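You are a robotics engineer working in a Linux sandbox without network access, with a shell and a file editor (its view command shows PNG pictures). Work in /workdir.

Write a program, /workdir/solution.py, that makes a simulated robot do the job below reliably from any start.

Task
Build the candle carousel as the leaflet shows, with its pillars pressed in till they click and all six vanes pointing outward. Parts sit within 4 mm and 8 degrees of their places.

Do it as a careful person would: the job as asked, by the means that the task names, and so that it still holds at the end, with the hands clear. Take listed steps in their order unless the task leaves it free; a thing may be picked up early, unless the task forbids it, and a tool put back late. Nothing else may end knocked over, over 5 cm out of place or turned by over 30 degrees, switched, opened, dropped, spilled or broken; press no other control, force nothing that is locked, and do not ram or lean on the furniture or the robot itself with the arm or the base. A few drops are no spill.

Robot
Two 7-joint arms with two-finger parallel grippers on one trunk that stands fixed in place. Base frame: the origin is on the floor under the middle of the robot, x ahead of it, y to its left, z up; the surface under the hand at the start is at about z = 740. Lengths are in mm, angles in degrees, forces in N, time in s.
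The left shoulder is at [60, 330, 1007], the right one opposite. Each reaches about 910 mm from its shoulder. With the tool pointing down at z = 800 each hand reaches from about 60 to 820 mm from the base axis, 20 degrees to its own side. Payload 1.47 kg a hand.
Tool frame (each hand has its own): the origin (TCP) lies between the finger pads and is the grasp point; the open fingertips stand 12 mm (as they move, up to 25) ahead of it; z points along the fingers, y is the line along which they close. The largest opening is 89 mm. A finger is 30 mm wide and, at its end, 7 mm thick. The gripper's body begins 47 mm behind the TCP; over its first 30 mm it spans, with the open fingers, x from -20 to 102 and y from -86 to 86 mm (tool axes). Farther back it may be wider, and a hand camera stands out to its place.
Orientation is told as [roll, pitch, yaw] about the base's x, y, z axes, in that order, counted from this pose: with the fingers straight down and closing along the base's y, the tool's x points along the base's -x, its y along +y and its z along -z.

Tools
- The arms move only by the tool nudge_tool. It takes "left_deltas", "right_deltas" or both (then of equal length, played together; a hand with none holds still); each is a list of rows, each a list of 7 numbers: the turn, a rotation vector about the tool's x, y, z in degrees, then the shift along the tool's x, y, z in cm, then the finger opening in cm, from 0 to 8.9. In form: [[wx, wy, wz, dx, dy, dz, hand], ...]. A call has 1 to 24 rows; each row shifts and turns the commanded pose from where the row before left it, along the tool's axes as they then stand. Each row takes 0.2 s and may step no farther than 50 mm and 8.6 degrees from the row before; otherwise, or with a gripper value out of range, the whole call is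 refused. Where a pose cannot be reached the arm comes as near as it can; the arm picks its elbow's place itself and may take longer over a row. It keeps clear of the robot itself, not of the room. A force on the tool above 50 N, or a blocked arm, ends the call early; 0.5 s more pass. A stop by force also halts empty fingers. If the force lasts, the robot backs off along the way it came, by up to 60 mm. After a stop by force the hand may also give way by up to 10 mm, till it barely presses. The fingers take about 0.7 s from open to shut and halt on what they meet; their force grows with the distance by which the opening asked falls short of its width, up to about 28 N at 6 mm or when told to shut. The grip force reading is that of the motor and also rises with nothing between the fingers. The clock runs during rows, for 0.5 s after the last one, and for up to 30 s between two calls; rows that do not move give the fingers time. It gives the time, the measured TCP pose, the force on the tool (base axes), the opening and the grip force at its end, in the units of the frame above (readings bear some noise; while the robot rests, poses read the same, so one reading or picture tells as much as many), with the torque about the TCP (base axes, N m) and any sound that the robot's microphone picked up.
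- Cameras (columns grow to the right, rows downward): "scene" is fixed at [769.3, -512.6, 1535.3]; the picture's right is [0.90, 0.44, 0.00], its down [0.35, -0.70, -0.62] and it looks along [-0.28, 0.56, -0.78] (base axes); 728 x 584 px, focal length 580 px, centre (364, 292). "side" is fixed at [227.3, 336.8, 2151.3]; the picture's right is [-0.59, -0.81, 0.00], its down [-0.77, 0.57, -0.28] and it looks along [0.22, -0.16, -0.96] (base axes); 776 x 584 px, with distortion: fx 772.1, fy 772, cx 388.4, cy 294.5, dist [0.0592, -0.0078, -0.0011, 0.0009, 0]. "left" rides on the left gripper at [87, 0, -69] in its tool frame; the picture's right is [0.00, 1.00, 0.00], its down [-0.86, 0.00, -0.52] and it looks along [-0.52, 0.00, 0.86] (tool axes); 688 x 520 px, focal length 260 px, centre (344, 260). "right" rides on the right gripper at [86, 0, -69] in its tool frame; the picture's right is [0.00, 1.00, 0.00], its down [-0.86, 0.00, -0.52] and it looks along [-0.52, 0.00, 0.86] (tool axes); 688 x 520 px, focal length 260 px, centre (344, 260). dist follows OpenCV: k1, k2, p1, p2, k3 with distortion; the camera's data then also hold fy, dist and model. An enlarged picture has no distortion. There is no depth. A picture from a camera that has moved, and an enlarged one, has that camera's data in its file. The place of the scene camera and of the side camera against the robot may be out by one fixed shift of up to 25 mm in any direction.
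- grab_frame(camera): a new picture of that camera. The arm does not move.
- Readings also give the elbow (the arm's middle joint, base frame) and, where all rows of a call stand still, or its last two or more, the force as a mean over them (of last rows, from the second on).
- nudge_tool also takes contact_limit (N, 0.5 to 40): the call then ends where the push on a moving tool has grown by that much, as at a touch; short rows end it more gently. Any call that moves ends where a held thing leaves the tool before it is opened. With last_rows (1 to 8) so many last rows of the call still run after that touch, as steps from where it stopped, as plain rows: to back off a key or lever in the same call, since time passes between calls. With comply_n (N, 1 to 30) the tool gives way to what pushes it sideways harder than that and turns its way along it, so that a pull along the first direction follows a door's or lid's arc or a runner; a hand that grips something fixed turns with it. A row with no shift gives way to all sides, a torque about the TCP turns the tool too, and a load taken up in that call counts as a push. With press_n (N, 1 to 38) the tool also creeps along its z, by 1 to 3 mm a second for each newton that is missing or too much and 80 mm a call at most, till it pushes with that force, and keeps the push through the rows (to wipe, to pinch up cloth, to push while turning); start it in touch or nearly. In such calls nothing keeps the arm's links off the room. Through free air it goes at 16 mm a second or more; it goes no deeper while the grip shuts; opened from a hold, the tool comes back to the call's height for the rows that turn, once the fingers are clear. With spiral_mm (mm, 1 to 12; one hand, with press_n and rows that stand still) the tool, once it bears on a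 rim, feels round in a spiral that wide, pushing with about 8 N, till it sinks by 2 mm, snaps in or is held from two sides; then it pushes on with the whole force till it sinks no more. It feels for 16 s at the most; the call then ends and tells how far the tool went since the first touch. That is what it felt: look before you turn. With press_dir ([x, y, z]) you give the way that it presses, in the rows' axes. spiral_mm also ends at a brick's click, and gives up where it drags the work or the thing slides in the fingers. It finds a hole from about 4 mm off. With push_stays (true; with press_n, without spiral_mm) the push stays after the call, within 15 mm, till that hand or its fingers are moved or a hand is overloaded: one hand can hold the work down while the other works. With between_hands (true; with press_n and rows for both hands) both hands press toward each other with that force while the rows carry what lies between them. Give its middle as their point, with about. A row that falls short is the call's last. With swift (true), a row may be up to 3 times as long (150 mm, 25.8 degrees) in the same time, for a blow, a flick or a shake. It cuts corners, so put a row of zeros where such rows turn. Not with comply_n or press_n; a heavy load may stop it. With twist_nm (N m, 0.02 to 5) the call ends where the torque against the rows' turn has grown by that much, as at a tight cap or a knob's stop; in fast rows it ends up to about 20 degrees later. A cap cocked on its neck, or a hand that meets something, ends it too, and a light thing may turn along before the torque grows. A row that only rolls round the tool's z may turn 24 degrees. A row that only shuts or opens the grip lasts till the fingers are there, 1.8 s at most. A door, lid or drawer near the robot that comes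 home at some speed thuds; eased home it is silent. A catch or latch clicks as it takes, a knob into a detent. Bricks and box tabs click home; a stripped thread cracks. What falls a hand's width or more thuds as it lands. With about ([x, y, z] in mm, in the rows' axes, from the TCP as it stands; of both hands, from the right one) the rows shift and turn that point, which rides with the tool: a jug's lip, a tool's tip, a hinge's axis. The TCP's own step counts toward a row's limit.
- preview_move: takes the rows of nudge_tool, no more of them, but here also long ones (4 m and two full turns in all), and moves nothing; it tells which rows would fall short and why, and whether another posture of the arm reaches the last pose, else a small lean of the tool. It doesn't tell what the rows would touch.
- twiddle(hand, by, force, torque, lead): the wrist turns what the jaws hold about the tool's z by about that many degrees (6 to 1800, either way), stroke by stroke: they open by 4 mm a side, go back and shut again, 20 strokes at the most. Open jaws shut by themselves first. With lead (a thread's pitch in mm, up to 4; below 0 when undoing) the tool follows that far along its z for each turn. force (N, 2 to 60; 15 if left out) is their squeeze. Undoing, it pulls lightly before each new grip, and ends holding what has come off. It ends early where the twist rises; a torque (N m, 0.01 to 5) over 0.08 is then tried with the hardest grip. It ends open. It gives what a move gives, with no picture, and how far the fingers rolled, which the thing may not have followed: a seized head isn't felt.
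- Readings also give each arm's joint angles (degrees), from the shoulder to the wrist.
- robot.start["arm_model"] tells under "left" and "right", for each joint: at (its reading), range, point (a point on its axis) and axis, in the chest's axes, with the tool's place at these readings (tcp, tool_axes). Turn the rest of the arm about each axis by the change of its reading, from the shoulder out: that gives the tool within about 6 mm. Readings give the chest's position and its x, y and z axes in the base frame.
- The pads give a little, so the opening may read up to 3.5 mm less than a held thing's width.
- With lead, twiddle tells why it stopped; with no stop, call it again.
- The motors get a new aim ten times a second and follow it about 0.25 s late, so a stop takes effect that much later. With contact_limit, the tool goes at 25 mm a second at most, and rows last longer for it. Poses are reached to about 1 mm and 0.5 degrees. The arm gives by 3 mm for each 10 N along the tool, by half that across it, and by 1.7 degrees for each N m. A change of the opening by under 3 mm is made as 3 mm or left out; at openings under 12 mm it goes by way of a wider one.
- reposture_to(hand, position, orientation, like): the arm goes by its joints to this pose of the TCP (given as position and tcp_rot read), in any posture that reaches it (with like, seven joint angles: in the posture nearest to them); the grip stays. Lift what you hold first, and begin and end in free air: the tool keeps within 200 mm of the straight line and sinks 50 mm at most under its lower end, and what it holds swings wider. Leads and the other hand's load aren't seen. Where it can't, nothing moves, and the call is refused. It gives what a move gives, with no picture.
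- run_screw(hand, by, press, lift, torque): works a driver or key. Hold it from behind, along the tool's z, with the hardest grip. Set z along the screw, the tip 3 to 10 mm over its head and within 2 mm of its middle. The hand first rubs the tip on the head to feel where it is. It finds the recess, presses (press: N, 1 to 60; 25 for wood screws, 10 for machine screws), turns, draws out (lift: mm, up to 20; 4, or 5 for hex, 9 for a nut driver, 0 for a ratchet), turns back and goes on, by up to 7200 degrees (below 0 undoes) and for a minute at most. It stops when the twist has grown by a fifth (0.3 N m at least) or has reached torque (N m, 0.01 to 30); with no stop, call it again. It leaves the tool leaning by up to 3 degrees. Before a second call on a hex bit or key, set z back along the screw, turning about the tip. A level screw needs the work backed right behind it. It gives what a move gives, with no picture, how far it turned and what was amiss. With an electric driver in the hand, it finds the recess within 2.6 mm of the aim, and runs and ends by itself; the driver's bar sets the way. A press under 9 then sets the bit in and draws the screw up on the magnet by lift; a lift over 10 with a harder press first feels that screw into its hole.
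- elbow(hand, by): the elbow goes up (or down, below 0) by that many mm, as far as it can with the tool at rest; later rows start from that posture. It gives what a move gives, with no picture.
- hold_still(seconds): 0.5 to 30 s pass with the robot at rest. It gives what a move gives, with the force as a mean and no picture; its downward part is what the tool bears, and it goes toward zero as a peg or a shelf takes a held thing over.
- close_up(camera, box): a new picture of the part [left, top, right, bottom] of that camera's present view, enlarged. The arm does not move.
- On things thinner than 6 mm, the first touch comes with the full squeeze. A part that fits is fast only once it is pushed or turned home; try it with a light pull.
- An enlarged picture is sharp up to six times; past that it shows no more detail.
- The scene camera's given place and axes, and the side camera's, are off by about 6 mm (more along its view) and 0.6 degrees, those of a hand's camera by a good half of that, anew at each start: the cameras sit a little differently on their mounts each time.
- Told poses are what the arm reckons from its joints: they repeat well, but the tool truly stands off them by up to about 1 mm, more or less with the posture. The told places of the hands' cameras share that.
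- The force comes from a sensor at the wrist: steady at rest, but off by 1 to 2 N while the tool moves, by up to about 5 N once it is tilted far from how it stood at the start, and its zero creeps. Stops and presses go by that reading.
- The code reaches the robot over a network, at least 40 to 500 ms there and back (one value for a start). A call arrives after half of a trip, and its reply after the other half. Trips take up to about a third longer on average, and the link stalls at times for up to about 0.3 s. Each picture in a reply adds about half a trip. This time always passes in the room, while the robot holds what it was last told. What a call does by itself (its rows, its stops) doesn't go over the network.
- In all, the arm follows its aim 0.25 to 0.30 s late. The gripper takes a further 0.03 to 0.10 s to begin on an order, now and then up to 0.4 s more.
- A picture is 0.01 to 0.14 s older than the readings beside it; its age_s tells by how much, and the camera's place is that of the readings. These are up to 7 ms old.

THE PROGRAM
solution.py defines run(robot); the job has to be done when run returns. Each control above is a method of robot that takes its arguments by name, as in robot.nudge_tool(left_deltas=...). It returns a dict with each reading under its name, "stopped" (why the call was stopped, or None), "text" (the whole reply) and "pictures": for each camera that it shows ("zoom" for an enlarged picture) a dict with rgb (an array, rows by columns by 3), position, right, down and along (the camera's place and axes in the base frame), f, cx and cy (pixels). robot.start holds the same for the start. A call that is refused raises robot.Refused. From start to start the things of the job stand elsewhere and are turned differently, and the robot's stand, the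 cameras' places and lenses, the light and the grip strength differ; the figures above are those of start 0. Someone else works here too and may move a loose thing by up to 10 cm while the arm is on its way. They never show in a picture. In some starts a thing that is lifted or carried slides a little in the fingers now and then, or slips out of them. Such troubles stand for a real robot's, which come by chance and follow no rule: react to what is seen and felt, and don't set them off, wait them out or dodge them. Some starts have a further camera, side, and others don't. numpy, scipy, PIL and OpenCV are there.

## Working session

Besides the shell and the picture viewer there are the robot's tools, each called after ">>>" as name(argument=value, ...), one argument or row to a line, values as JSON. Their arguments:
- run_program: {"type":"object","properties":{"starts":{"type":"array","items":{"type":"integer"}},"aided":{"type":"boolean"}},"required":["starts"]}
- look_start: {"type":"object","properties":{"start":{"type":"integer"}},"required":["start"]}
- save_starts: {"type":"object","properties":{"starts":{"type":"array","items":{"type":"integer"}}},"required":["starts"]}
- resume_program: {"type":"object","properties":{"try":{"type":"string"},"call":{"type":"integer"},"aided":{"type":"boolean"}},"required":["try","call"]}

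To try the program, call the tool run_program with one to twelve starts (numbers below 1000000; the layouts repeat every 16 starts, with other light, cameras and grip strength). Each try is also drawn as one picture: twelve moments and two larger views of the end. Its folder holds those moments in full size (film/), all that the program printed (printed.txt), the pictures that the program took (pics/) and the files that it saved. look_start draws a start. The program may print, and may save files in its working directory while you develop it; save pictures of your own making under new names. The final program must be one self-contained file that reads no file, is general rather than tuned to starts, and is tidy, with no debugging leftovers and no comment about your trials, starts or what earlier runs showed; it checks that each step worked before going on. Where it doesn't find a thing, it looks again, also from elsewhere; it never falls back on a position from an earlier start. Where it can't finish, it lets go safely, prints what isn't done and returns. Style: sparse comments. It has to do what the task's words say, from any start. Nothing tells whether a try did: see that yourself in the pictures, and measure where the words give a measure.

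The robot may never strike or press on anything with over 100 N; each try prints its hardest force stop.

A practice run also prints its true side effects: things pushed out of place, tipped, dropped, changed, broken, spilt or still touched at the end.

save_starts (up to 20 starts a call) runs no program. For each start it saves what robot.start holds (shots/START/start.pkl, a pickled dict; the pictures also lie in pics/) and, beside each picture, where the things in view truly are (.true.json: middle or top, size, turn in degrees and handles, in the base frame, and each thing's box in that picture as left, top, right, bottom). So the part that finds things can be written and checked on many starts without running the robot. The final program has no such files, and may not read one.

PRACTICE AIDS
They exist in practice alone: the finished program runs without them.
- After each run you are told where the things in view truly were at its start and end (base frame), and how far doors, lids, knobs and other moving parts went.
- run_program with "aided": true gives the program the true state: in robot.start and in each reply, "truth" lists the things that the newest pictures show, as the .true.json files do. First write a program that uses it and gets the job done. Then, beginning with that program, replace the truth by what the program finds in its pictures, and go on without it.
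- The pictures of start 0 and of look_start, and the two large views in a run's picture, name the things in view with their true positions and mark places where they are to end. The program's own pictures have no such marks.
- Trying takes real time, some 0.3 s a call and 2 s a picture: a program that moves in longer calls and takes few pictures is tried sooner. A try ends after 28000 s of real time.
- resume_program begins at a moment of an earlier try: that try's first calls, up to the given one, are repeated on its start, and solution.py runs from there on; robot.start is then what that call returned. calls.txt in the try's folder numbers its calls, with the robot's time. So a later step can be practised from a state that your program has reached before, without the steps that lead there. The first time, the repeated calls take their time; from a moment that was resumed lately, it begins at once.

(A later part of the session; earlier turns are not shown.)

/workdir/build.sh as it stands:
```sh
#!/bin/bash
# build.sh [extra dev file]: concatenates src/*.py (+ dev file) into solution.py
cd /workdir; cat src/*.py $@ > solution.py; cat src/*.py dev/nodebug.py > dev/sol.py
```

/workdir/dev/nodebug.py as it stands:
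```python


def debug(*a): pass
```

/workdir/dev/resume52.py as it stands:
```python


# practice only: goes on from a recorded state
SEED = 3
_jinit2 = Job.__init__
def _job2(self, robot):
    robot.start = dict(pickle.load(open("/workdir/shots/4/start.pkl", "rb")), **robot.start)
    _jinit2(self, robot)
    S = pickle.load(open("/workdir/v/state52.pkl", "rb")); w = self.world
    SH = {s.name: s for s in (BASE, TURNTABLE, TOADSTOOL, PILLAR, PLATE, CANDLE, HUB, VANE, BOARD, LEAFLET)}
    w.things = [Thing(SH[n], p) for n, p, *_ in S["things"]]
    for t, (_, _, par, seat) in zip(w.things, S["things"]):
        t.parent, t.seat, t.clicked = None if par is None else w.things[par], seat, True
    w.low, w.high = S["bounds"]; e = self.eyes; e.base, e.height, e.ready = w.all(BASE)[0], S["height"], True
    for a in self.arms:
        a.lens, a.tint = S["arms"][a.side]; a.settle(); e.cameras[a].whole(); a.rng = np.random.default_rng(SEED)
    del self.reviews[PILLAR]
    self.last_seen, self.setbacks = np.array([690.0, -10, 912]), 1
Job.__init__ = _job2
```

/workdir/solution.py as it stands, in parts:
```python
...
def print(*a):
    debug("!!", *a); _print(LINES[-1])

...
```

>>> resume_program(
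  try="024_start52",
  call=774,
)

```text
start 52: the program ran to its end; ended at 1864 s after 132 calls; force stops 0; side effects: none; picture: runs/031_start52/film.png
truly, at the start (base frame, mm): carousel base middle [639.0, -51.0, 758.0], turned -94.0 degrees; green turntable middle [717.0, 153.0, 823.0], turned -98.0 degrees; red toadstool middle [553.0, 418.0, 750.0], turned 2.0 degrees; red toadstool middle [541.0, 302.0, 772.0], turned -98.0 degrees; red toadstool middle [533.0, 245.0, 772.0], turned -98.0 degrees; carousel top plate middle [717.0, 299.0, 777.0], turned -98.0 degrees; red fan hub middle [609.0, 146.0, 774.0], turned 3.0 degrees; fan vane middle [519.0, -207.0, 755.0], turned -29.0 degrees; fan vane middle [605.0, -460.0, 755.0], turned 48.0 degrees; fan vane middle [598.0, -256.0, 763.0], turned -96.0 degrees; fan vane middle [587.0, -370.0, 763.0], turned -96.0 degrees; fan vane middle [668.0, -262.0, 763.0], turned -96.0 degrees; fan vane middle [657.0, -377.0, 763.0], turned -96.0 degrees; thin red candle middle [608.0, 352.0, 779.0], turned -98.0 degrees; thin red candle middle [600.0, 294.0, 779.0], turned -98.0 degrees; thin red candle middle [522.0, 194.0, 779.0], turned -98.0 degrees
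truly, at the end (base frame, mm): carousel base middle [639.0, -51.0, 758.0], turned -94.0 degrees; green turntable middle [639.0, -52.0, 827.0], turned -95.0 degrees; red toadstool middle [667.0, -54.0, 787.0], turned -13.0 degrees; red toadstool middle [623.0, -74.0, 787.0], turned -4.0 degrees; carousel top plate middle [638.0, -52.0, 876.0], turned 176.0 degrees; red fan hub middle [639.0, -52.0, 913.0], turned -17.0 degrees; fan vane middle [577.0, -33.0, 912.0], turned 163.0 degrees; fan vane middle [686.0, -8.0, 912.0], turned 43.0 degrees; fan vane middle [700.0, -70.0, 912.0], turned -17.0 degrees; fan vane middle [592.0, -96.0, 912.0], turned -137.0 degrees; fan vane middle [653.0, -114.0, 912.0], turned -77.0 degrees; fan vane middle [624.0, 11.0, 912.0], turned 103.0 degrees; thin red candle middle [551.0, -45.0, 797.0], turned 86.0 degrees; thin red candle middle [727.0, -57.0, 797.0], turned -127.0 degrees; thin red candle middle [633.0, -139.0, 797.0], turned 29.0 degrees; turned pillar middle [595.0, -2.0, 813.0], turned -127.0 degrees
1575.6 c15 p3 !! Setback: no way to grasp a vane as it seemed to lie
1663.2 c40 p5 !! Setback: no way to grasp a vane as it seemed to lie
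1706.6 c59 p8 !! Setback: the vane slipped out of the fingers
1864.4 c132 p19 !! The carousel is built.
cpu 113 pics 20 mem 316
```

```bash
cd /workdir && cut -c1-200 runs/031_start52/debug.txt | head -30; ls runs/031_start52/pics | grep png
```

```text
1575.6 c15 p3 !! Setback: no way to grasp a vane as it seemed to lie
1598.6 c27 p5 slide 39.83 left 36.00 [765.  28. 779. -19. -12. 169.] [30. 52.  0.]
1640.2 c31 p5 down [ 0.9 -0.8  1.8] 1.00 13.30
1645.0 c32 p5 slid [ 0.  -2.6  0.4] [29.6 50.9  1.3] 13.30
1649.2 c34 p5 set down [565.5 197.1 765.6]
1663.2 c40 p5 !! Setback: no way to grasp a vane as it seemed to lie
1672.2 c49 p7 PLAN vane left 16.77 2.00 [563. 261. 799.  13.  28. -96.] True
1693.6 c54 p8 pick vane 0.88 [-0.2  0.9 -0.2] [ 0.1  0.2 -0.5]
1698.1 c55 p8 close False 0.75
1699.2 c56 p8 width 2.00 [ 0.6 -0.2  0. ]
1701.2 c57 p8 seating left inf
1701.2 c57 p8 handover 13.53
1706.6 c59 p8 heard thud
1706.6 c59 p8 STOP stopped in row 6 (left hand): the held thing left the tool; the commanded pose is now the 
1706.6 c59 p8 !! Setback: the vane slipped out of the fingers
1716.2 c68 p10 PLAN vane left 17.34 2.00 [614. 204. 799.  24.  20.  58.] True
1740.6 c73 p11 pick vane 0.82 [-0.7 -1.1 -0.4] [ 0.7  0.1 -0.8]
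1745.2 c74 p11 close False 0.37
1746.3 c75 p11 width 2.00 [ 1.  -0.2  0.4]
1748.4 c76 p11 seating left inf
1748.4 c76 p11 handover 13.24
1769.9 c84 p12 held 0.70 [-0.1 -0.2  0.5] [-0.3 -0.8 -0.5] 1
1774.4 c88 p13 take 0.88 [-2.3  0.5 -0.5] [-0.7 -0.4  1.5]
1778.6 c89 p13 close False 1.02
1779.8 c90 p13 width 12.10 [1.5 0.8 0.3]
1784.5 c93 p13 seating right 4.38
1799.3 c101 p14 carousel 0.56 [-1.4 -5.1  0.8] [-0.2 -0.1  0.4]
1799.3 c101 p14 rotor hub 0.81 [-0.5  0.2  0.2] [-2.5 -1.4 -0.1] 1
1799.3 c101 p14 hub 1 [-0.5  0.2  0.2] [-2.5 -1.4 -0.1]
1799.3 c101 p14 held 0.75 [0.4 0.1 0.1] [-0.   0.1  0.8] 1
838_zoom.png
841_left.png
844_right.png
849_zoom.png
853_zoom.png
861_zoom.png
865_zoom.png
884_zoom.png
888_zoom.png
893_zoom.png
903_zoom.png
907_zoom.png
913_zoom.png
921_zoom.png
928_zoom.png
941_zoom.png
946_zoom.png
957_zoom.png
962_zoom.png
966_zoom.png
971_zoom.png
```

View /workdir/runs/031_start52/film.png

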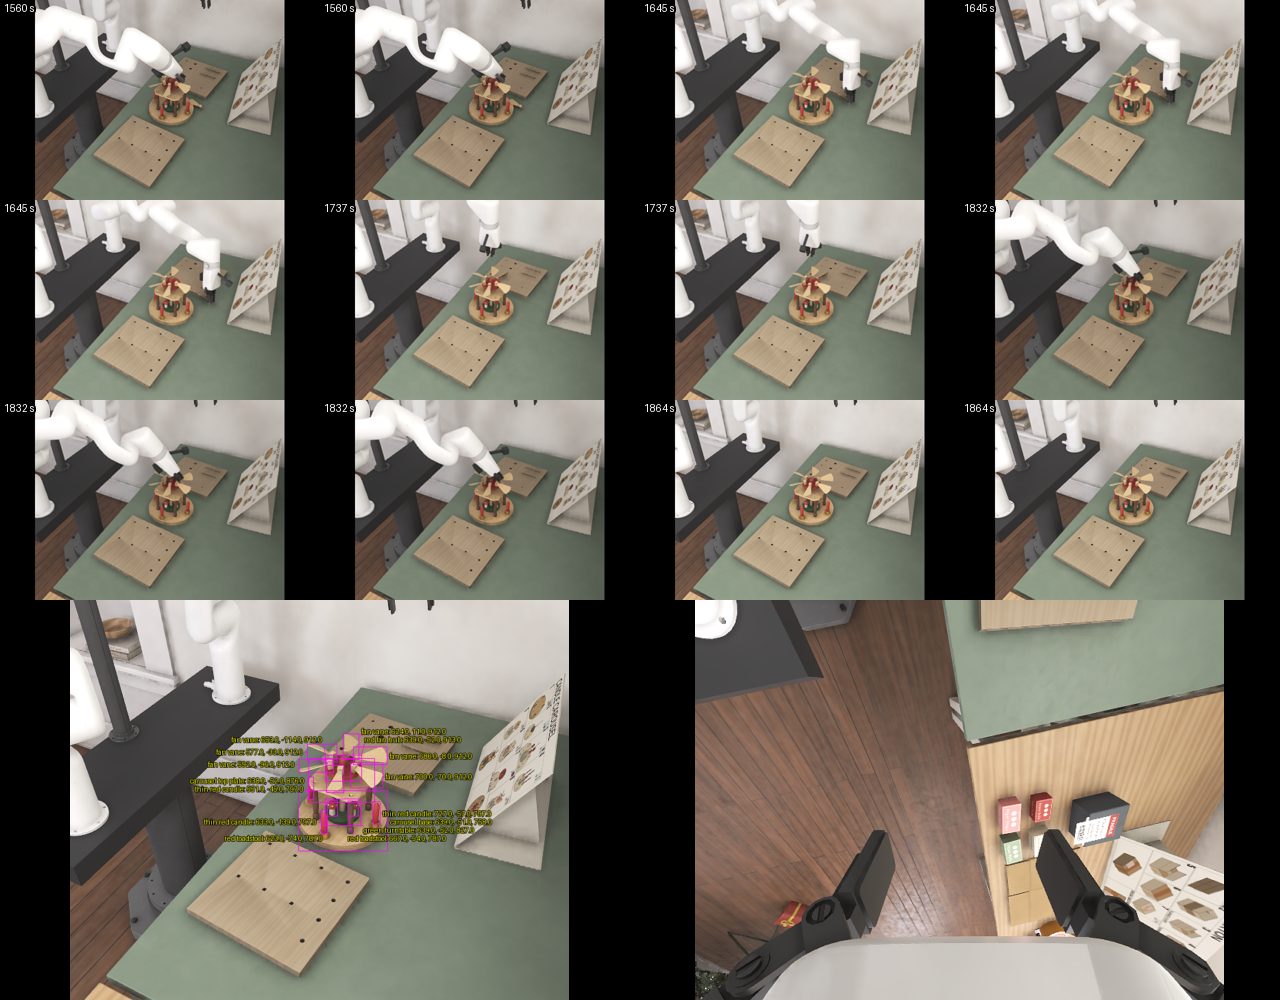

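```bash
cd /workdir && sed -i 's/^SEED = 3/SEED = 0/' dev/resume52.py && ./build.sh dev/rec.py dev/resume52.py
```

```text
(no output)
```

>>> resume_program(
  try="024_start52",
  call=774,
)

```text
start 52: the program ran to its end; ended at 1813 s after 110 calls; force stops 0; side effects: none; picture: runs/032_start52/film.png
truly, at the start (base frame, mm): carousel base middle [639.0, -51.0, 758.0], turned -94.0 degrees; green turntable middle [717.0, 153.0, 823.0], turned -98.0 degrees; red toadstool middle [553.0, 418.0, 750.0], turned 2.0 degrees; red toadstool middle [541.0, 302.0, 772.0], turned -98.0 degrees; red toadstool middle [533.0, 245.0, 772.0], turned -98.0 degrees; carousel top plate middle [717.0, 299.0, 777.0], turned -98.0 degrees; red fan hub middle [609.0, 146.0, 774.0], turned 3.0 degrees; fan vane middle [519.0, -207.0, 755.0], turned -29.0 degrees; fan vane middle [605.0, -460.0, 755.0], turned 48.0 degrees; fan vane middle [598.0, -256.0, 763.0], turned -96.0 degrees; fan vane middle [587.0, -370.0, 763.0], turned -96.0 degrees; fan vane middle [668.0, -262.0, 763.0], turned -96.0 degrees; fan vane middle [657.0, -377.0, 763.0], turned -96.0 degrees; thin red candle middle [608.0, 352.0, 779.0], turned -98.0 degrees; thin red candle middle [600.0, 294.0, 779.0], turned -98.0 degrees; thin red candle middle [522.0, 194.0, 779.0], turned -98.0 degrees
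truly, at the end (base frame, mm): carousel base middle [639.0, -51.0, 758.0], turned -94.0 degrees; green turntable middle [639.0, -52.0, 827.0], turned -95.0 degrees; red toadstool middle [667.0, -54.0, 787.0], turned -13.0 degrees; red toadstool middle [623.0, -74.0, 787.0], turned -4.0 degrees; carousel top plate middle [639.0, -51.0, 876.0], turned 176.0 degrees; red fan hub middle [639.0, -52.0, 913.0], turned -17.0 degrees; fan vane middle [578.0, -33.0, 912.0], turned 163.0 degrees; fan vane middle [686.0, -8.0, 912.0], turned 43.0 degrees; fan vane middle [701.0, -70.0, 912.0], turned -17.0 degrees; fan vane middle [593.0, -96.0, 912.0], turned -137.0 degrees; fan vane middle [654.0, -114.0, 912.0], turned -77.0 degrees; fan vane middle [624.0, 11.0, 912.0], turned 103.0 degrees; thin red candle middle [551.0, -45.0, 797.0], turned 86.0 degrees; thin red candle middle [727.0, -57.0, 797.0], turned -127.0 degrees; thin red candle middle [633.0, -139.0, 797.0], turned 29.0 degrees; turned pillar middle [595.0, -2.0, 813.0], turned -127.0 degrees
1575.5 c15 p3 !! Setback: no way to grasp a vane as it seemed to lie
1661.1 c39 p5 !! Setback: no way to grasp a vane as it seemed to lie
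1813.3 c110 p17 !! The carousel is built.
cpu 97 pics 18 mem 308
```

```bash
cd /workdir && export OPENBLAS_NUM_THREADS=1 && python3 dev/final.py /workdir/solution.py && cp solution.py keep/final_033.py && rm -rf src_033 && cp -r src src_033 && wc solution.py && grep -nE "debug|#D|pickle|open\(|imwrite" solution.py; python3 -m pyflakes solution.py 2>&1 | head; awk 'length>120' solution.py | wc -l; diff keep/final_024.py solution.py | head -200
```

```text
2373 lines, longest 120 over 140: 0
  2372  14644 123682 solution.py
1692:def ways_to_the_open(arm, part):
1707:    ways, tolls = ways_to_the_open(arm, part)
python3.13: No module named pyflakes
0
1057a1058,1069
> def turn_over(thing, pictures, world):
>     """Turns a thing over if that suits the pictures better, as a vane or a rod looks much the same both ways up."""
>     start, qualities = thing.pose, []
>     for at in (start, start @ thing.shape.turned_over):
>         thing.pose = at
>         qualities.append(max(fit([thing], pictures, world, 1.5, 2.0) for _ in range(3)))
>     better = qualities[1] > qualities[0] + 0.03
>     if not better:
>         thing.pose = start
>     return better
> 
> 
1320c1332
<         """The best thing that comes of a cluster of guesses, taken in order; `most` is the score of the first."""
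---
>         """The best thing that comes of a cluster of guesses, taken in order; `most` is a score that counts as full."""
1348,1349c1360,1363
<             best = self.identify(poses[np.r_[0, standing[:1], np.flatnonzero(near & likely)]], scores[0])
<             if best.quality > least and self.score(best.pose[None], 400)[0] > 0.5 * scores[0]:
---
>             # Where a part in shadow shows little colour, its edges decide.
>             most = max(scores[0], 0.15 * self.shape.area)
>             best = self.identify(poses[np.r_[0, standing[:1], np.flatnonzero(near & likely)]], most)
>             if best.quality > least and self.score(best.pose[None], 400)[0] > scores[0] - 0.5 * most:
1362a1377
> Slide = namedtuple("Slide", "cost arm tool opening shift")
1676a1692,1729
> def ways_to_the_open(arm, part):
>     """Level shifts for a part, each in six stages, and a cost that is low for free ways toward a free patch."""
>     points = apply(part.pose, part.shape.sparse) + 4 * Z
>     ways = polar(60, np.arange(0, 360, 15.0))[:, None] * np.linspace(0, 1, 6)[:, None]
>     spots, awkward = free_spots(arm, part.shape.radius, 300)
>     uphill, left = np.maximum(spots[:, 2] - points[:, 2].min(), 0), norm(part.middle + ways[:, -1:] - spots, axis=2)
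>     gaps = arm.world.distance(points + ways[:, :, None], arm.world.standing(part)).min(2)
>     costs = (awkward + uphill + left / 12).min(1, initial=99) + 3 * (gaps[:, 0] - gaps.min(1))
>     best = np.argsort(costs)[:14]
>     return ways[best], costs[best]
> 
> 
> def sliding(arm, part, opening, count=700):
>     """The best way to slide a part that has no proper grasp: open fingers pinch it anyhow, shut ones push it."""
>     world, rng, points, others = arm.world, arm.rng, apply(part.pose, part.shape.sparse), arm.world.standing(part)
>     ways, tolls = ways_to_the_open(arm, part)
>     touches = backed(pose(rng.choice(Camera.ATTITUDES, count), rng.choice(points, count)), tip(0))
>     way = rng.choice(len(ways), count)
>     for spread in (0, 7, 5, 4, 3, 2):
>         touches = (np.resize(touches, (count, 4, 4))
>                    @ pose(spin(rng.normal(0, 1.5 * spread, (count, 3))), rng.normal(0, spread, (count, 3))))
>         way = np.where(rng.random(count) < 0.3, rng.choice(len(ways), count), np.resize(way, count))
>         x, y, z = np.moveaxis(apply(inv(touches), points), 2, 0)
>         bite = np.max(np.minimum(15 - np.abs(x), tip(0) - z) * (np.abs(y) < max(opening / 2, 7)), 1, initial=0)
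>         tools, shifts = shifted(touches, -ways[way, 2] * (not opening)), ways[way, -1]
>         gap = np.minimum(world.gaps(tools, opening, others + [part], 3.0),
>                          world.gaps(shifted(tools, shifts), opening, others, 3.0))
>         cost = tolls[way] + strain_of(arm, tools, part.middle) + 40 * np.exp(-bite / 5) + 4 * (3 - gap)
>         if not opening:
>             cost += 5 + (np.cross(apply(touches, tip(0) * Z) - part.middle, unit(shifts))[:, 2] / 18) ** 2
>         best = np.argsort(cost)[:50]
>         touches, tools, way, cost = touches[best], tools[best], way[best], np.where(bite > 3, cost, np.inf)[best]
>     passed = shifted(tools[:, None], ways[way]).reshape(-1, 4, 4)
>     cost += crowding_of(arm, tools, opening, others + [part], 0.0, part.middle)
>     cost += crowding_of(arm, passed, opening, others, 0.0, part.middle).reshape(len(tools), -1).max(1)
>     return Slide(cost.min(), arm, tools[cost.argmin()], opening, ways[way[cost.argmin()], -1])
> 
> 
2079c2132,2154
<         raise Missing(parts[self.setbacks % len(parts)], "no way to grasp a %s as it seems to lie" % step.shape.name)
---
>         part = parts[self.setbacks % len(parts)]
>         if self.setbacks > 1:
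>             self.slide(part)
>         raise Missing(part, "no way to grasp a %s as it seemed to lie" % step.shape.name)
> 
>     def slide(self, part):
>         """Slides a part into the open, if the fingers can get at it, and sets it down anew if they have hold of it."""
>         slide = cheapest(sliding(arm, part, opening) for arm in self.arms for opening in (0.0, 25.0, 36.0))
>         if slide is NO_ROUTE:
>             return
>         arm = slide.arm
>         arm.other.park()
>         arm.opening = slide.opening
>         arm.travel(backed(slide.tool, HOVER))
>         arm.glide(backed(slide.tool, 25), slide.tool, step=(4, 1.5), contact_limit=4.0)
>         arm.fingers(0)
>         arm.hold = inv(arm.tool) @ part.pose
>         arm.glide(shifted(arm.tool, slide.shift + 2 * Z), step=3, contact_limit=7.0)
>         arm.glide(backed(arm.tool, HOVER), step=4, contact_limit=7.0)
>         if arm.width > 1:
>             arm.held, arm.grasp, part.hand = part, Grasp(arm, inv(arm.hold), arm.width, 0.0), arm
>             arm.settle()
>             self.set_down(arm, 75.0)
2116a2192,2193
>         if part.shape in (PILLAR, CANDLE, VANE) and part.pose[2, 2] < 0.98 and turn_over(part, [picture], world):
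>             raise Setback("the %s lies the other way round" % part.shape.name)
2148c2225
<     def set_down(self, arm):
---
>     def set_down(self, arm, height=35.0):
2151,2152c2228,2229
<         arm.travel(shifted(pose_there @ inv(arm.hold), 35 * Z))
<         self.lower(arm, 35.0)
---
>         arm.travel(shifted(pose_there @ inv(arm.hold), height * Z))
>         self.lower(arm, height)
```

>>> run_program(
  starts=[48,50,53,55,57,59],
)

```text
start 48: the program ran to its end; ended at 1452 s after 691 calls; force stops 0; side effects: none; picture: runs/033_start48/film.png
truly, at the start (base frame, mm): carousel base middle [589.0, 113.0, 758.0], turned -99.0 degrees; green turntable middle [744.0, 315.0, 816.0], turned -178.0 degrees; red toadstool middle [421.0, 543.0, 763.0], turned 126.0 degrees; red toadstool middle [487.0, 565.0, 763.0], turned -70.0 degrees; red toadstool middle [407.0, 297.0, 750.0], turned 54.0 degrees; carousel top plate middle [635.0, 482.0, 777.0], turned -90.0 degrees; red fan hub middle [442.0, 455.0, 774.0], turned 128.0 degrees; fan vane middle [468.0, -103.0, 763.0], turned -87.0 degrees; fan vane middle [447.0, -233.0, 755.0], turned -51.0 degrees; fan vane middle [538.0, -100.0, 763.0], turned -87.0 degrees; fan vane middle [544.0, -215.0, 763.0], turned -87.0 degrees; fan vane middle [608.0, -96.0, 763.0], turned -87.0 degrees; fan vane middle [615.0, -285.0, 755.0], turned 61.0 degrees; thin red candle middle [520.0, 520.0, 779.0], turned -90.0 degrees; thin red candle middle [520.0, 462.0, 779.0], turned -90.0 degrees; thin red candle middle [456.0, 352.0, 779.0], turned -90.0 degrees
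truly, at the end (base frame, mm): carousel base middle [589.0, 113.0, 758.0], turned -99.0 degrees; green turntable middle [589.0, 113.0, 827.0], turned 49.0 degrees; red toadstool middle [615.0, 122.0, 787.0], turned 80.0 degrees; red toadstool middle [584.0, 85.0, 787.0], turned 35.0 degrees; red toadstool middle [568.0, 131.0, 787.0], turned 175.0 degrees; carousel top plate middle [589.0, 112.0, 876.0], turned 81.0 degrees; red fan hub middle [589.0, 113.0, 913.0], turned 94.0 degrees; fan vane middle [531.0, 141.0, 912.0], turned 154.0 degrees; fan vane middle [593.0, 49.0, 912.0], turned -86.0 degrees; fan vane middle [642.0, 148.0, 912.0], turned 34.0 degrees; fan vane middle [584.0, 177.0, 912.0], turned 94.0 degrees; fan vane middle [535.0, 77.0, 912.0], turned -146.0 degrees; fan vane middle [646.0, 84.0, 912.0], turned -26.0 degrees; thin red candle middle [603.0, 199.0, 797.0], turned -71.0 degrees; thin red candle middle [574.0, 26.0, 797.0], turned 178.0 degrees; thin red candle middle [502.0, 127.0, 797.0], turned 67.0 degrees
The carousel is built.

start 50: the program ran to its end; ended at 1460 s after 767 calls; force stops 0; side effects: none; picture: runs/033_start50/film.png
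truly, at the start (base frame, mm): carousel base middle [465.0, 62.0, 758.0], turned -93.0 degrees; green turntable middle [512.0, 287.0, 823.0], turned -92.0 degrees; red toadstool middle [390.0, 520.0, 763.0], turned 79.0 degrees; red toadstool middle [322.0, 418.0, 772.0], turned -92.0 degrees; red toadstool middle [274.0, 272.0, 763.0], turned 6.0 degrees; carousel top plate middle [498.0, 431.0, 777.0], turned -92.0 degrees; red fan hub middle [404.0, 239.0, 774.0], turned 179.0 degrees; fan vane middle [314.0, -178.0, 755.0], turned -23.0 degrees; fan vane middle [328.0, -302.0, 755.0], turned -15.0 degrees; fan vane middle [398.0, -156.0, 763.0], turned -84.0 degrees; fan vane middle [409.0, -270.0, 763.0], turned -84.0 degrees; fan vane middle [468.0, -149.0, 763.0], turned -84.0 degrees; fan vane middle [436.0, -378.0, 752.0], turned 160.0 degrees; thin red candle middle [384.0, 474.0, 779.0], turned -92.0 degrees; thin red candle middle [382.0, 416.0, 779.0], turned -92.0 degrees; thin red candle middle [314.0, 309.0, 779.0], turned -92.0 degrees
truly, at the end (base frame, mm): carousel base middle [465.0, 62.0, 758.0], turned -93.0 degrees; green turntable middle [465.0, 62.0, 827.0], turned 82.0 degrees; red toadstool middle [482.0, 83.0, 787.0], turned -18.0 degrees; red toadstool middle [475.0, 35.0, 787.0], turned 158.0 degrees; red toadstool middle [437.0, 66.0, 787.0], turned -75.0 degrees; carousel top plate middle [466.0, 61.0, 876.0], turned 177.0 degrees; red fan hub middle [465.0, 62.0, 913.0], turned -3.0 degrees; fan vane middle [401.0, 66.0, 912.0], turned 177.0 degrees; fan vane middle [494.0, 5.0, 912.0], turned -63.0 degrees; fan vane middle [501.0, 116.0, 912.0], turned 57.0 degrees; fan vane middle [436.0, 119.0, 912.0], turned 117.0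 degrees; fan vane middle [430.0, 8.0, 912.0], turned -123.0 degrees; fan vane middle [529.0, 58.0, 912.0], turned -3.0 degrees; thin red candle middle [377.0, 65.0, 797.0], turned 54.0 degrees; thin red candle middle [469.0, 150.0, 797.0], turned -22.0 degrees; thin red candle middle [461.0, -26.0, 797.0], turned 99.0 degrees
Setback: the top plate slipped out of the fingers
Setback: the hub is no longer where it was
The carousel is built.

start 53: the program ran to its end; ended at 1633 s after 699 calls; force stops 0; side effects: none; picture: runs/033_start53/film.png
truly, at the start (base frame, mm): carousel base middle [588.0, 34.0, 758.0], turned -104.0 degrees; green turntable middle [656.0, 277.0, 823.0], turned -84.0 degrees; red toadstool middle [410.0, 242.0, 750.0], turned -88.0 degrees; red toadstool middle [392.0, 389.0, 750.0], turned -96.0 degrees; red toadstool middle [417.0, 185.0, 763.0], turned 122.0 degrees; carousel top plate middle [621.0, 418.0, 777.0], turned -84.0 degrees; red fan hub middle [539.0, 274.0, 774.0], turned -84.0 degrees; fan vane middle [436.0, -218.0, 755.0], turned -38.0 degrees; fan vane middle [432.0, -362.0, 755.0], turned -61.0 degrees; fan vane middle [526.0, -197.0, 763.0], turned -88.0 degrees; fan vane middle [531.0, -311.0, 763.0], turned -88.0 degrees; fan vane middle [596.0, -194.0, 763.0], turned -88.0 degrees; fan vane middle [601.0, -309.0, 763.0], turned -88.0 degrees; thin red candle middle [502.0, 443.0, 779.0], turned -84.0 degrees; thin red candle middle [509.0, 385.0, 779.0], turned -84.0 degrees; thin red candle middle [457.0, 269.0, 779.0], turned -84.0 degrees
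truly, at the end (base frame, mm): carousel base middle [588.0, 35.0, 758.0], turned -104.0 degrees; green turntable middle [588.0, 35.0, 827.0], turned 178.0 degrees; red toadstool middle [564.0, 49.0, 787.0], turned 25.0 degrees; red toadstool middle [587.0, 7.0, 787.0], turned 152.0 degrees; red toadstool middle [613.0, 48.0, 787.0], turned 152.0 degrees; carousel top plate middle [589.0, 35.0, 876.0], turned 166.0 degrees; red fan hub middle [588.0, 35.0, 913.0], turned 67.0 degrees; fan vane middle [563.0, -24.0, 912.0], turned -113.0 degrees; fan vane middle [652.0, 43.0, 912.0], turned 7.0 degrees; fan vane middle [549.0, 86.0, 912.0], turned 127.0 degrees; fan vane middle [613.0, 94.0, 912.0], turned 67.0 degrees; fan vane middle [627.0, -16.0, 912.0], turned -53.0 degrees; fan vane middle [524.0, 27.0, 912.0], turned -173.0 degrees; thin red candle middle [610.0, 120.0, 797.0], turned 43.0 degrees; thin red candle middle [566.0, -51.0, 797.0], turned 110.0 degrees; thin red candle middle [673.0, 13.0, 797.0], turned -9.0 degrees
The carousel is built.

start 55: the program ran to its end; ended at 1637 s after 743 calls; force stops 0; side effects: none; picture: runs/033_start55/film.png
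truly, at the start (base frame, mm): carousel base middle [444.0, 97.0, 758.0], turned -113.0 degrees; green turntable middle [555.0, 338.0, 823.0], turned -90.0 degrees; red toadstool middle [395.0, 568.0, 763.0], turned -47.0 degrees; red toadstool middle [327.0, 569.0, 763.0], turned -73.0 degrees; red toadstool middle [275.0, 399.0, 763.0], turned -119.0 degrees; carousel top plate middle [535.0, 482.0, 777.0], turned -90.0 degrees; red fan hub middle [438.0, 348.0, 774.0], turned -90.0 degrees; fan vane middle [358.0, -154.0, 763.0], turned -83.0 degrees; fan vane middle [325.0, -289.0, 750.0], turned 77.0 degrees; fan vane middle [428.0, -145.0, 763.0], turned -83.0 degrees; fan vane middle [442.0, -259.0, 763.0], turned -83.0 degrees; fan vane middle [497.0, -136.0, 763.0], turned -83.0 degrees; fan vane middle [512.0, -250.0, 763.0], turned -83.0 degrees; thin red candle middle [420.0, 520.0, 779.0], turned -90.0 degrees; thin red candle middle [420.0, 462.0, 779.0], turned -90.0 degrees; thin red candle middle [356.0, 352.0, 779.0], turned -90.0 degrees
truly, at the end (base frame, mm): carousel base middle [445.0, 97.0, 758.0], turned -113.0 degrees; green turntable middle [445.0, 97.0, 827.0], turned 24.0 degrees; red toadstool middle [428.0, 74.0, 787.0], turned 26.0 degrees; red toadstool middle [433.0, 122.0, 787.0], turned -97.0 degrees; red toadstool middle [473.0, 94.0, 787.0], turned 3.0 degrees; carousel top plate middle [444.0, 97.0, 876.0], turned 157.0 degrees; red fan hub middle [445.0, 97.0, 913.0], turned -172.0 degrees; fan vane middle [381.0, 88.0, 912.0], turned -172.0 degrees; fan vane middle [406.0, 148.0, 912.0], turned 128.0 degrees; fan vane middle [469.0, 156.0, 912.0], turned 68.0 degrees; fan vane middle [509.0, 106.0, 912.0], turned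 8.0 degrees; fan vane middle [485.0, 46.0, 912.0], turned -52.0 degrees; fan vane middle [421.0, 37.0, 912.0], turned -112.0 degrees; thin red candle middle [410.0, 16.0, 797.0], turned 161.0 degrees; thin red candle middle [364.0, 132.0, 797.0], turned 101.0 degrees; thin red candle middle [479.0, 178.0, 797.0], turned -31.0 degrees
Setback: the toadstool is no longer where it was
Setback: the seat of the vane has moved
Setback: the seat of the vane has moved
Setback: the seat of the vane has moved
Setback: the vane is to be grasped afresh
The carousel is built.

start 57: the program ran to its end; ended at 1445 s after 694 calls; force stops 0; side effects: none; picture: runs/033_start57/film.png
truly, at the start (base frame, mm): carousel base middle [504.0, 135.0, 758.0], turned -87.0 degrees; green turntable middle [566.0, 321.0, 823.0], turned -93.0 degrees; red toadstool middle [410.0, 570.0, 750.0], turned 171.0 degrees; red toadstool middle [316.0, 507.0, 763.0], turned 25.0 degrees; red toadstool middle [317.0, 295.0, 763.0], turned 127.0 degrees; carousel top plate middle [554.0, 465.0, 777.0], turned -93.0 degrees; red fan hub middle [449.0, 337.0, 774.0], turned -93.0 degrees; fan vane middle [339.0, -58.0, 752.0], turned 15.0 degrees; fan vane middle [350.0, -250.0, 763.0], turned -97.0 degrees; fan vane middle [434.0, -144.0, 763.0], turned -97.0 degrees; fan vane middle [420.0, -258.0, 763.0], turned -97.0 degrees; fan vane middle [503.0, -153.0, 763.0], turned -97.0 degrees; fan vane middle [489.0, -267.0, 763.0], turned -97.0 degrees; thin red candle middle [441.0, 510.0, 779.0], turned -93.0 degrees; thin red candle middle [438.0, 452.0, 779.0], turned -93.0 degrees; thin red candle middle [368.0, 346.0, 779.0], turned -93.0 degrees
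truly, at the end (base frame, mm): carousel base middle [504.0, 135.0, 758.0], turned -87.0 degrees; green turntable middle [504.0, 134.0, 827.0], turned 99.0 degrees; red toadstool middle [522.0, 113.0, 787.0], turned 174.0 degrees; red toadstool middle [514.0, 161.0, 787.0], turned 133.0 degrees; red toadstool middle [477.0, 130.0, 787.0], turned 165.0 degrees; carousel top plate middle [504.0, 134.0, 876.0], turned 93.0 degrees; red fan hub middle [504.0, 135.0, 913.0], turned -147.0 degrees; fan vane middle [562.0, 105.0, 912.0], turned -27.0 degrees; fan vane middle [450.0, 100.0, 912.0], turned -147.0 degrees; fan vane middle [508.0, 71.0, 912.0], turned -87.0 degrees; fan vane middle [558.0, 170.0, 912.0], turned 33.0 degrees; fan vane middle [447.0, 164.0, 912.0], turned 153.0 degrees; fan vane middle [501.0, 199.0, 912.0], turned 93.0 degrees; thin red candle middle [508.0, 46.0, 797.0], turned 99.0 degrees; thin red candle middle [416.0, 130.0, 797.0], turned 25.0 degrees; thin red candle middle [592.0, 139.0, 797.0], turned -106.0 degrees
Setback: the toadstool has to be grasped in another way
The carousel is built.

start 59: the program ran to its end; ended at 1191 s after 624 calls; force stops 0; side effects: none; picture: runs/033_start59/film.png
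truly, at the start (base frame, mm): carousel base middle [556.0, 105.0, 758.0], turned -92.0 degrees; green turntable middle [638.0, 355.0, 823.0], turned -81.0 degrees; red toadstool middle [416.0, 503.0, 772.0], turned -81.0 degrees; red toadstool middle [367.0, 438.0, 763.0], turned -120.0 degrees; red toadstool middle [435.0, 388.0, 772.0], turned -81.0 degrees; carousel top plate middle [595.0, 494.0, 777.0], turned -81.0 degrees; red fan hub middle [521.0, 346.0, 774.0], turned -81.0 degrees; fan vane middle [393.0, -37.0, 752.0], turned 7.0 degrees; fan vane middle [379.0, -236.0, 755.0], turned -57.0 degrees; fan vane middle [483.0, -131.0, 763.0], turned -94.0 degrees; fan vane middle [475.0, -246.0, 763.0], turned -94.0 degrees; fan vane middle [553.0, -136.0, 763.0], turned -94.0 degrees; fan vane middle [544.0, -251.0, 763.0], turned -94.0 degrees; thin red candle middle [476.0, 513.0, 779.0], turned -81.0 degrees; thin red candle middle [485.0, 455.0, 779.0], turned -81.0 degrees; thin red candle middle [440.0, 337.0, 779.0], turned -81.0 degrees
truly, at the end (base frame, mm): carousel base middle [556.0, 106.0, 758.0], turned -93.0 degrees; green turntable middle [556.0, 105.0, 827.0], turned -103.0 degrees; red toadstool middle [537.0, 85.0, 787.0], turned -131.0 degrees; red toadstool middle [583.0, 99.0, 787.0], turned -82.0 degrees; red toadstool middle [548.0, 132.0, 787.0], turned -67.0 degrees; carousel top plate middle [557.0, 106.0, 876.0], turned -3.0 degrees; red fan hub middle [556.0, 105.0, 913.0], turned -8.0 degrees; fan vane middle [596.0, 156.0, 912.0], turned 52.0 degrees; fan vane middle [620.0, 96.0, 912.0], turned -8.0 degrees; fan vane middle [517.0, 54.0, 912.0], turned -128.0 degrees; fan vane middle [492.0, 114.0, 912.0], turned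 172.0 degrees; fan vane middle [532.0, 165.0, 912.0], turned 112.0 degrees; fan vane middle [580.0, 45.0, 912.0], turned -68.0 degrees; thin red candle middle [560.0, 193.0, 797.0], turned 24.0 degrees; thin red candle middle [644.0, 102.0, 797.0], turned -157.0 degrees; thin red candle middle [468.0, 110.0, 797.0], turned 104.0 degrees
The carousel is built.
```

```bash
cd /workdir && cmp solution.py keep/final_033.py && echo same && python3 - <<'E'
import cv2,numpy as np
ims=[]
for s in (48,50,53,55,57,59):
    import glob
    f=sorted(glob.glob(f'runs/033_start{s}/pics/*.png'),key=lambda f:int(f.split('/')[-1].split('_')[0]))
    g=sorted(glob.glob(f'runs/033_start{s}/film/*.png'))[-1]
    im=cv2.imread(g); cv2.putText(im,str(s),(75,20),0,.6,(0,0,255),2); ims.append(im[:,70:570])
    print(s,len(f),g)
cv2.imwrite('v/a.png',np.vstack([np.hstack(ims[:3]),np.hstack(ims[3:])]))
E
ls runs/033_start55; tail -150 runs/033_start55/calls.txt | cut -c1-110 | grep -n "close_up" 
```

```text
same
48 112 runs/033_start48/film/11_1452s.png
50 129 runs/033_start50/film/11_1460s.png
53 112 runs/033_start53/film/11_1633s.png
55 127 runs/033_start55/film/11_1637s.png
57 114 runs/033_start57/film/11_1445s.png
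59 112 runs/033_start59/film/11_1191s.png
calls.txt
film
film.png
pics
printed.txt
solution.py
1:594 1314.6 s close_up
9:602 1329.2 s close_up
12:605 1334.3 s close_up
19:612 1348.0 s close_up
23:616 1362.5 s close_up
31:624 1377.5 s close_up
37:630 1390.0 s close_up
42:635 1409.6 s close_up
50:643 1426.2 s close_up
54:647 1436.4 s close_up
61:654 1449.7 s close_up
66:659 1458.9 s close_up
77:670 1489.7 s close_up
81:674 1498.2 s close_up
88:681 1512.9 s close_up
93:686 1522.8 s close_up
103:696 1552.1 s close_up
107:700 1559.8 s close_up
115:708 1576.5 s close_up
118:711 1581.5 s close_up
125:718 1595.0 s close_up
130:723 1601.7 s close_up
134:727 1606.8 s close_up
139:732 1613.0 s close_up
144:737 1623.5 s close_up
148:741 1628.5 s close_up
```

View /workdir/v/a.png

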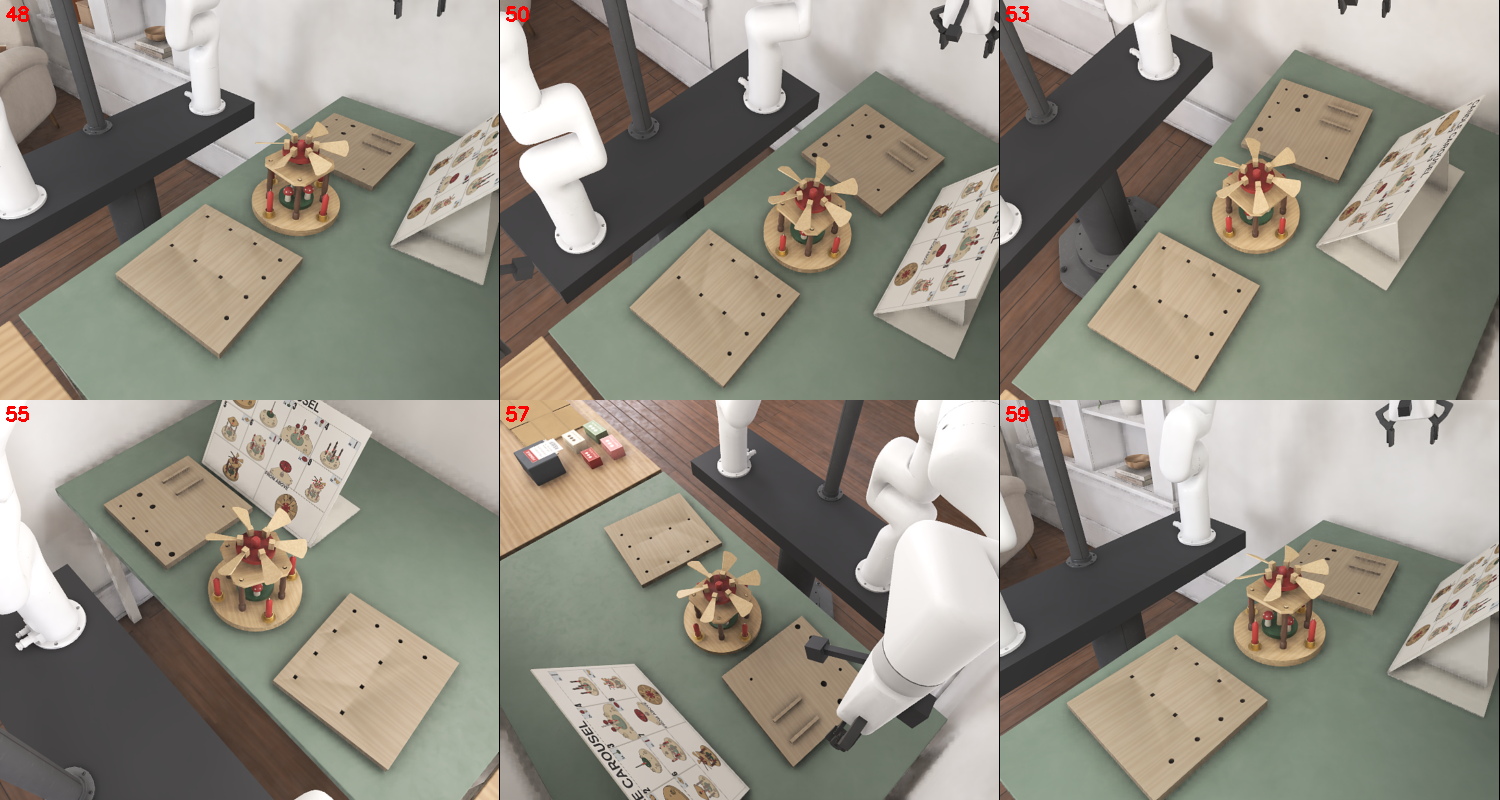

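```bash
cd /workdir && python3 - <<'E'
import cv2,numpy as np,glob
f=sorted(glob.glob(f'runs/033_start55/pics/*.png'),key=lambda f:int(f.split('/')[-1].split('_')[0]))[-45:-15]
ims=[]
for g in f:
    im=cv2.resize(cv2.imread(g),(258,195),interpolation=cv2.INTER_AREA); cv2.putText(im,g.split('/')[-1][:3],(5,16),0,.55,(0,255,255),2); ims.append(im)
cv2.imwrite('v/a.png',np.vstack([np.hstack(ims[i:i+6]) for i in range(0,30,6)]))
E
```

```text
(no output)
```

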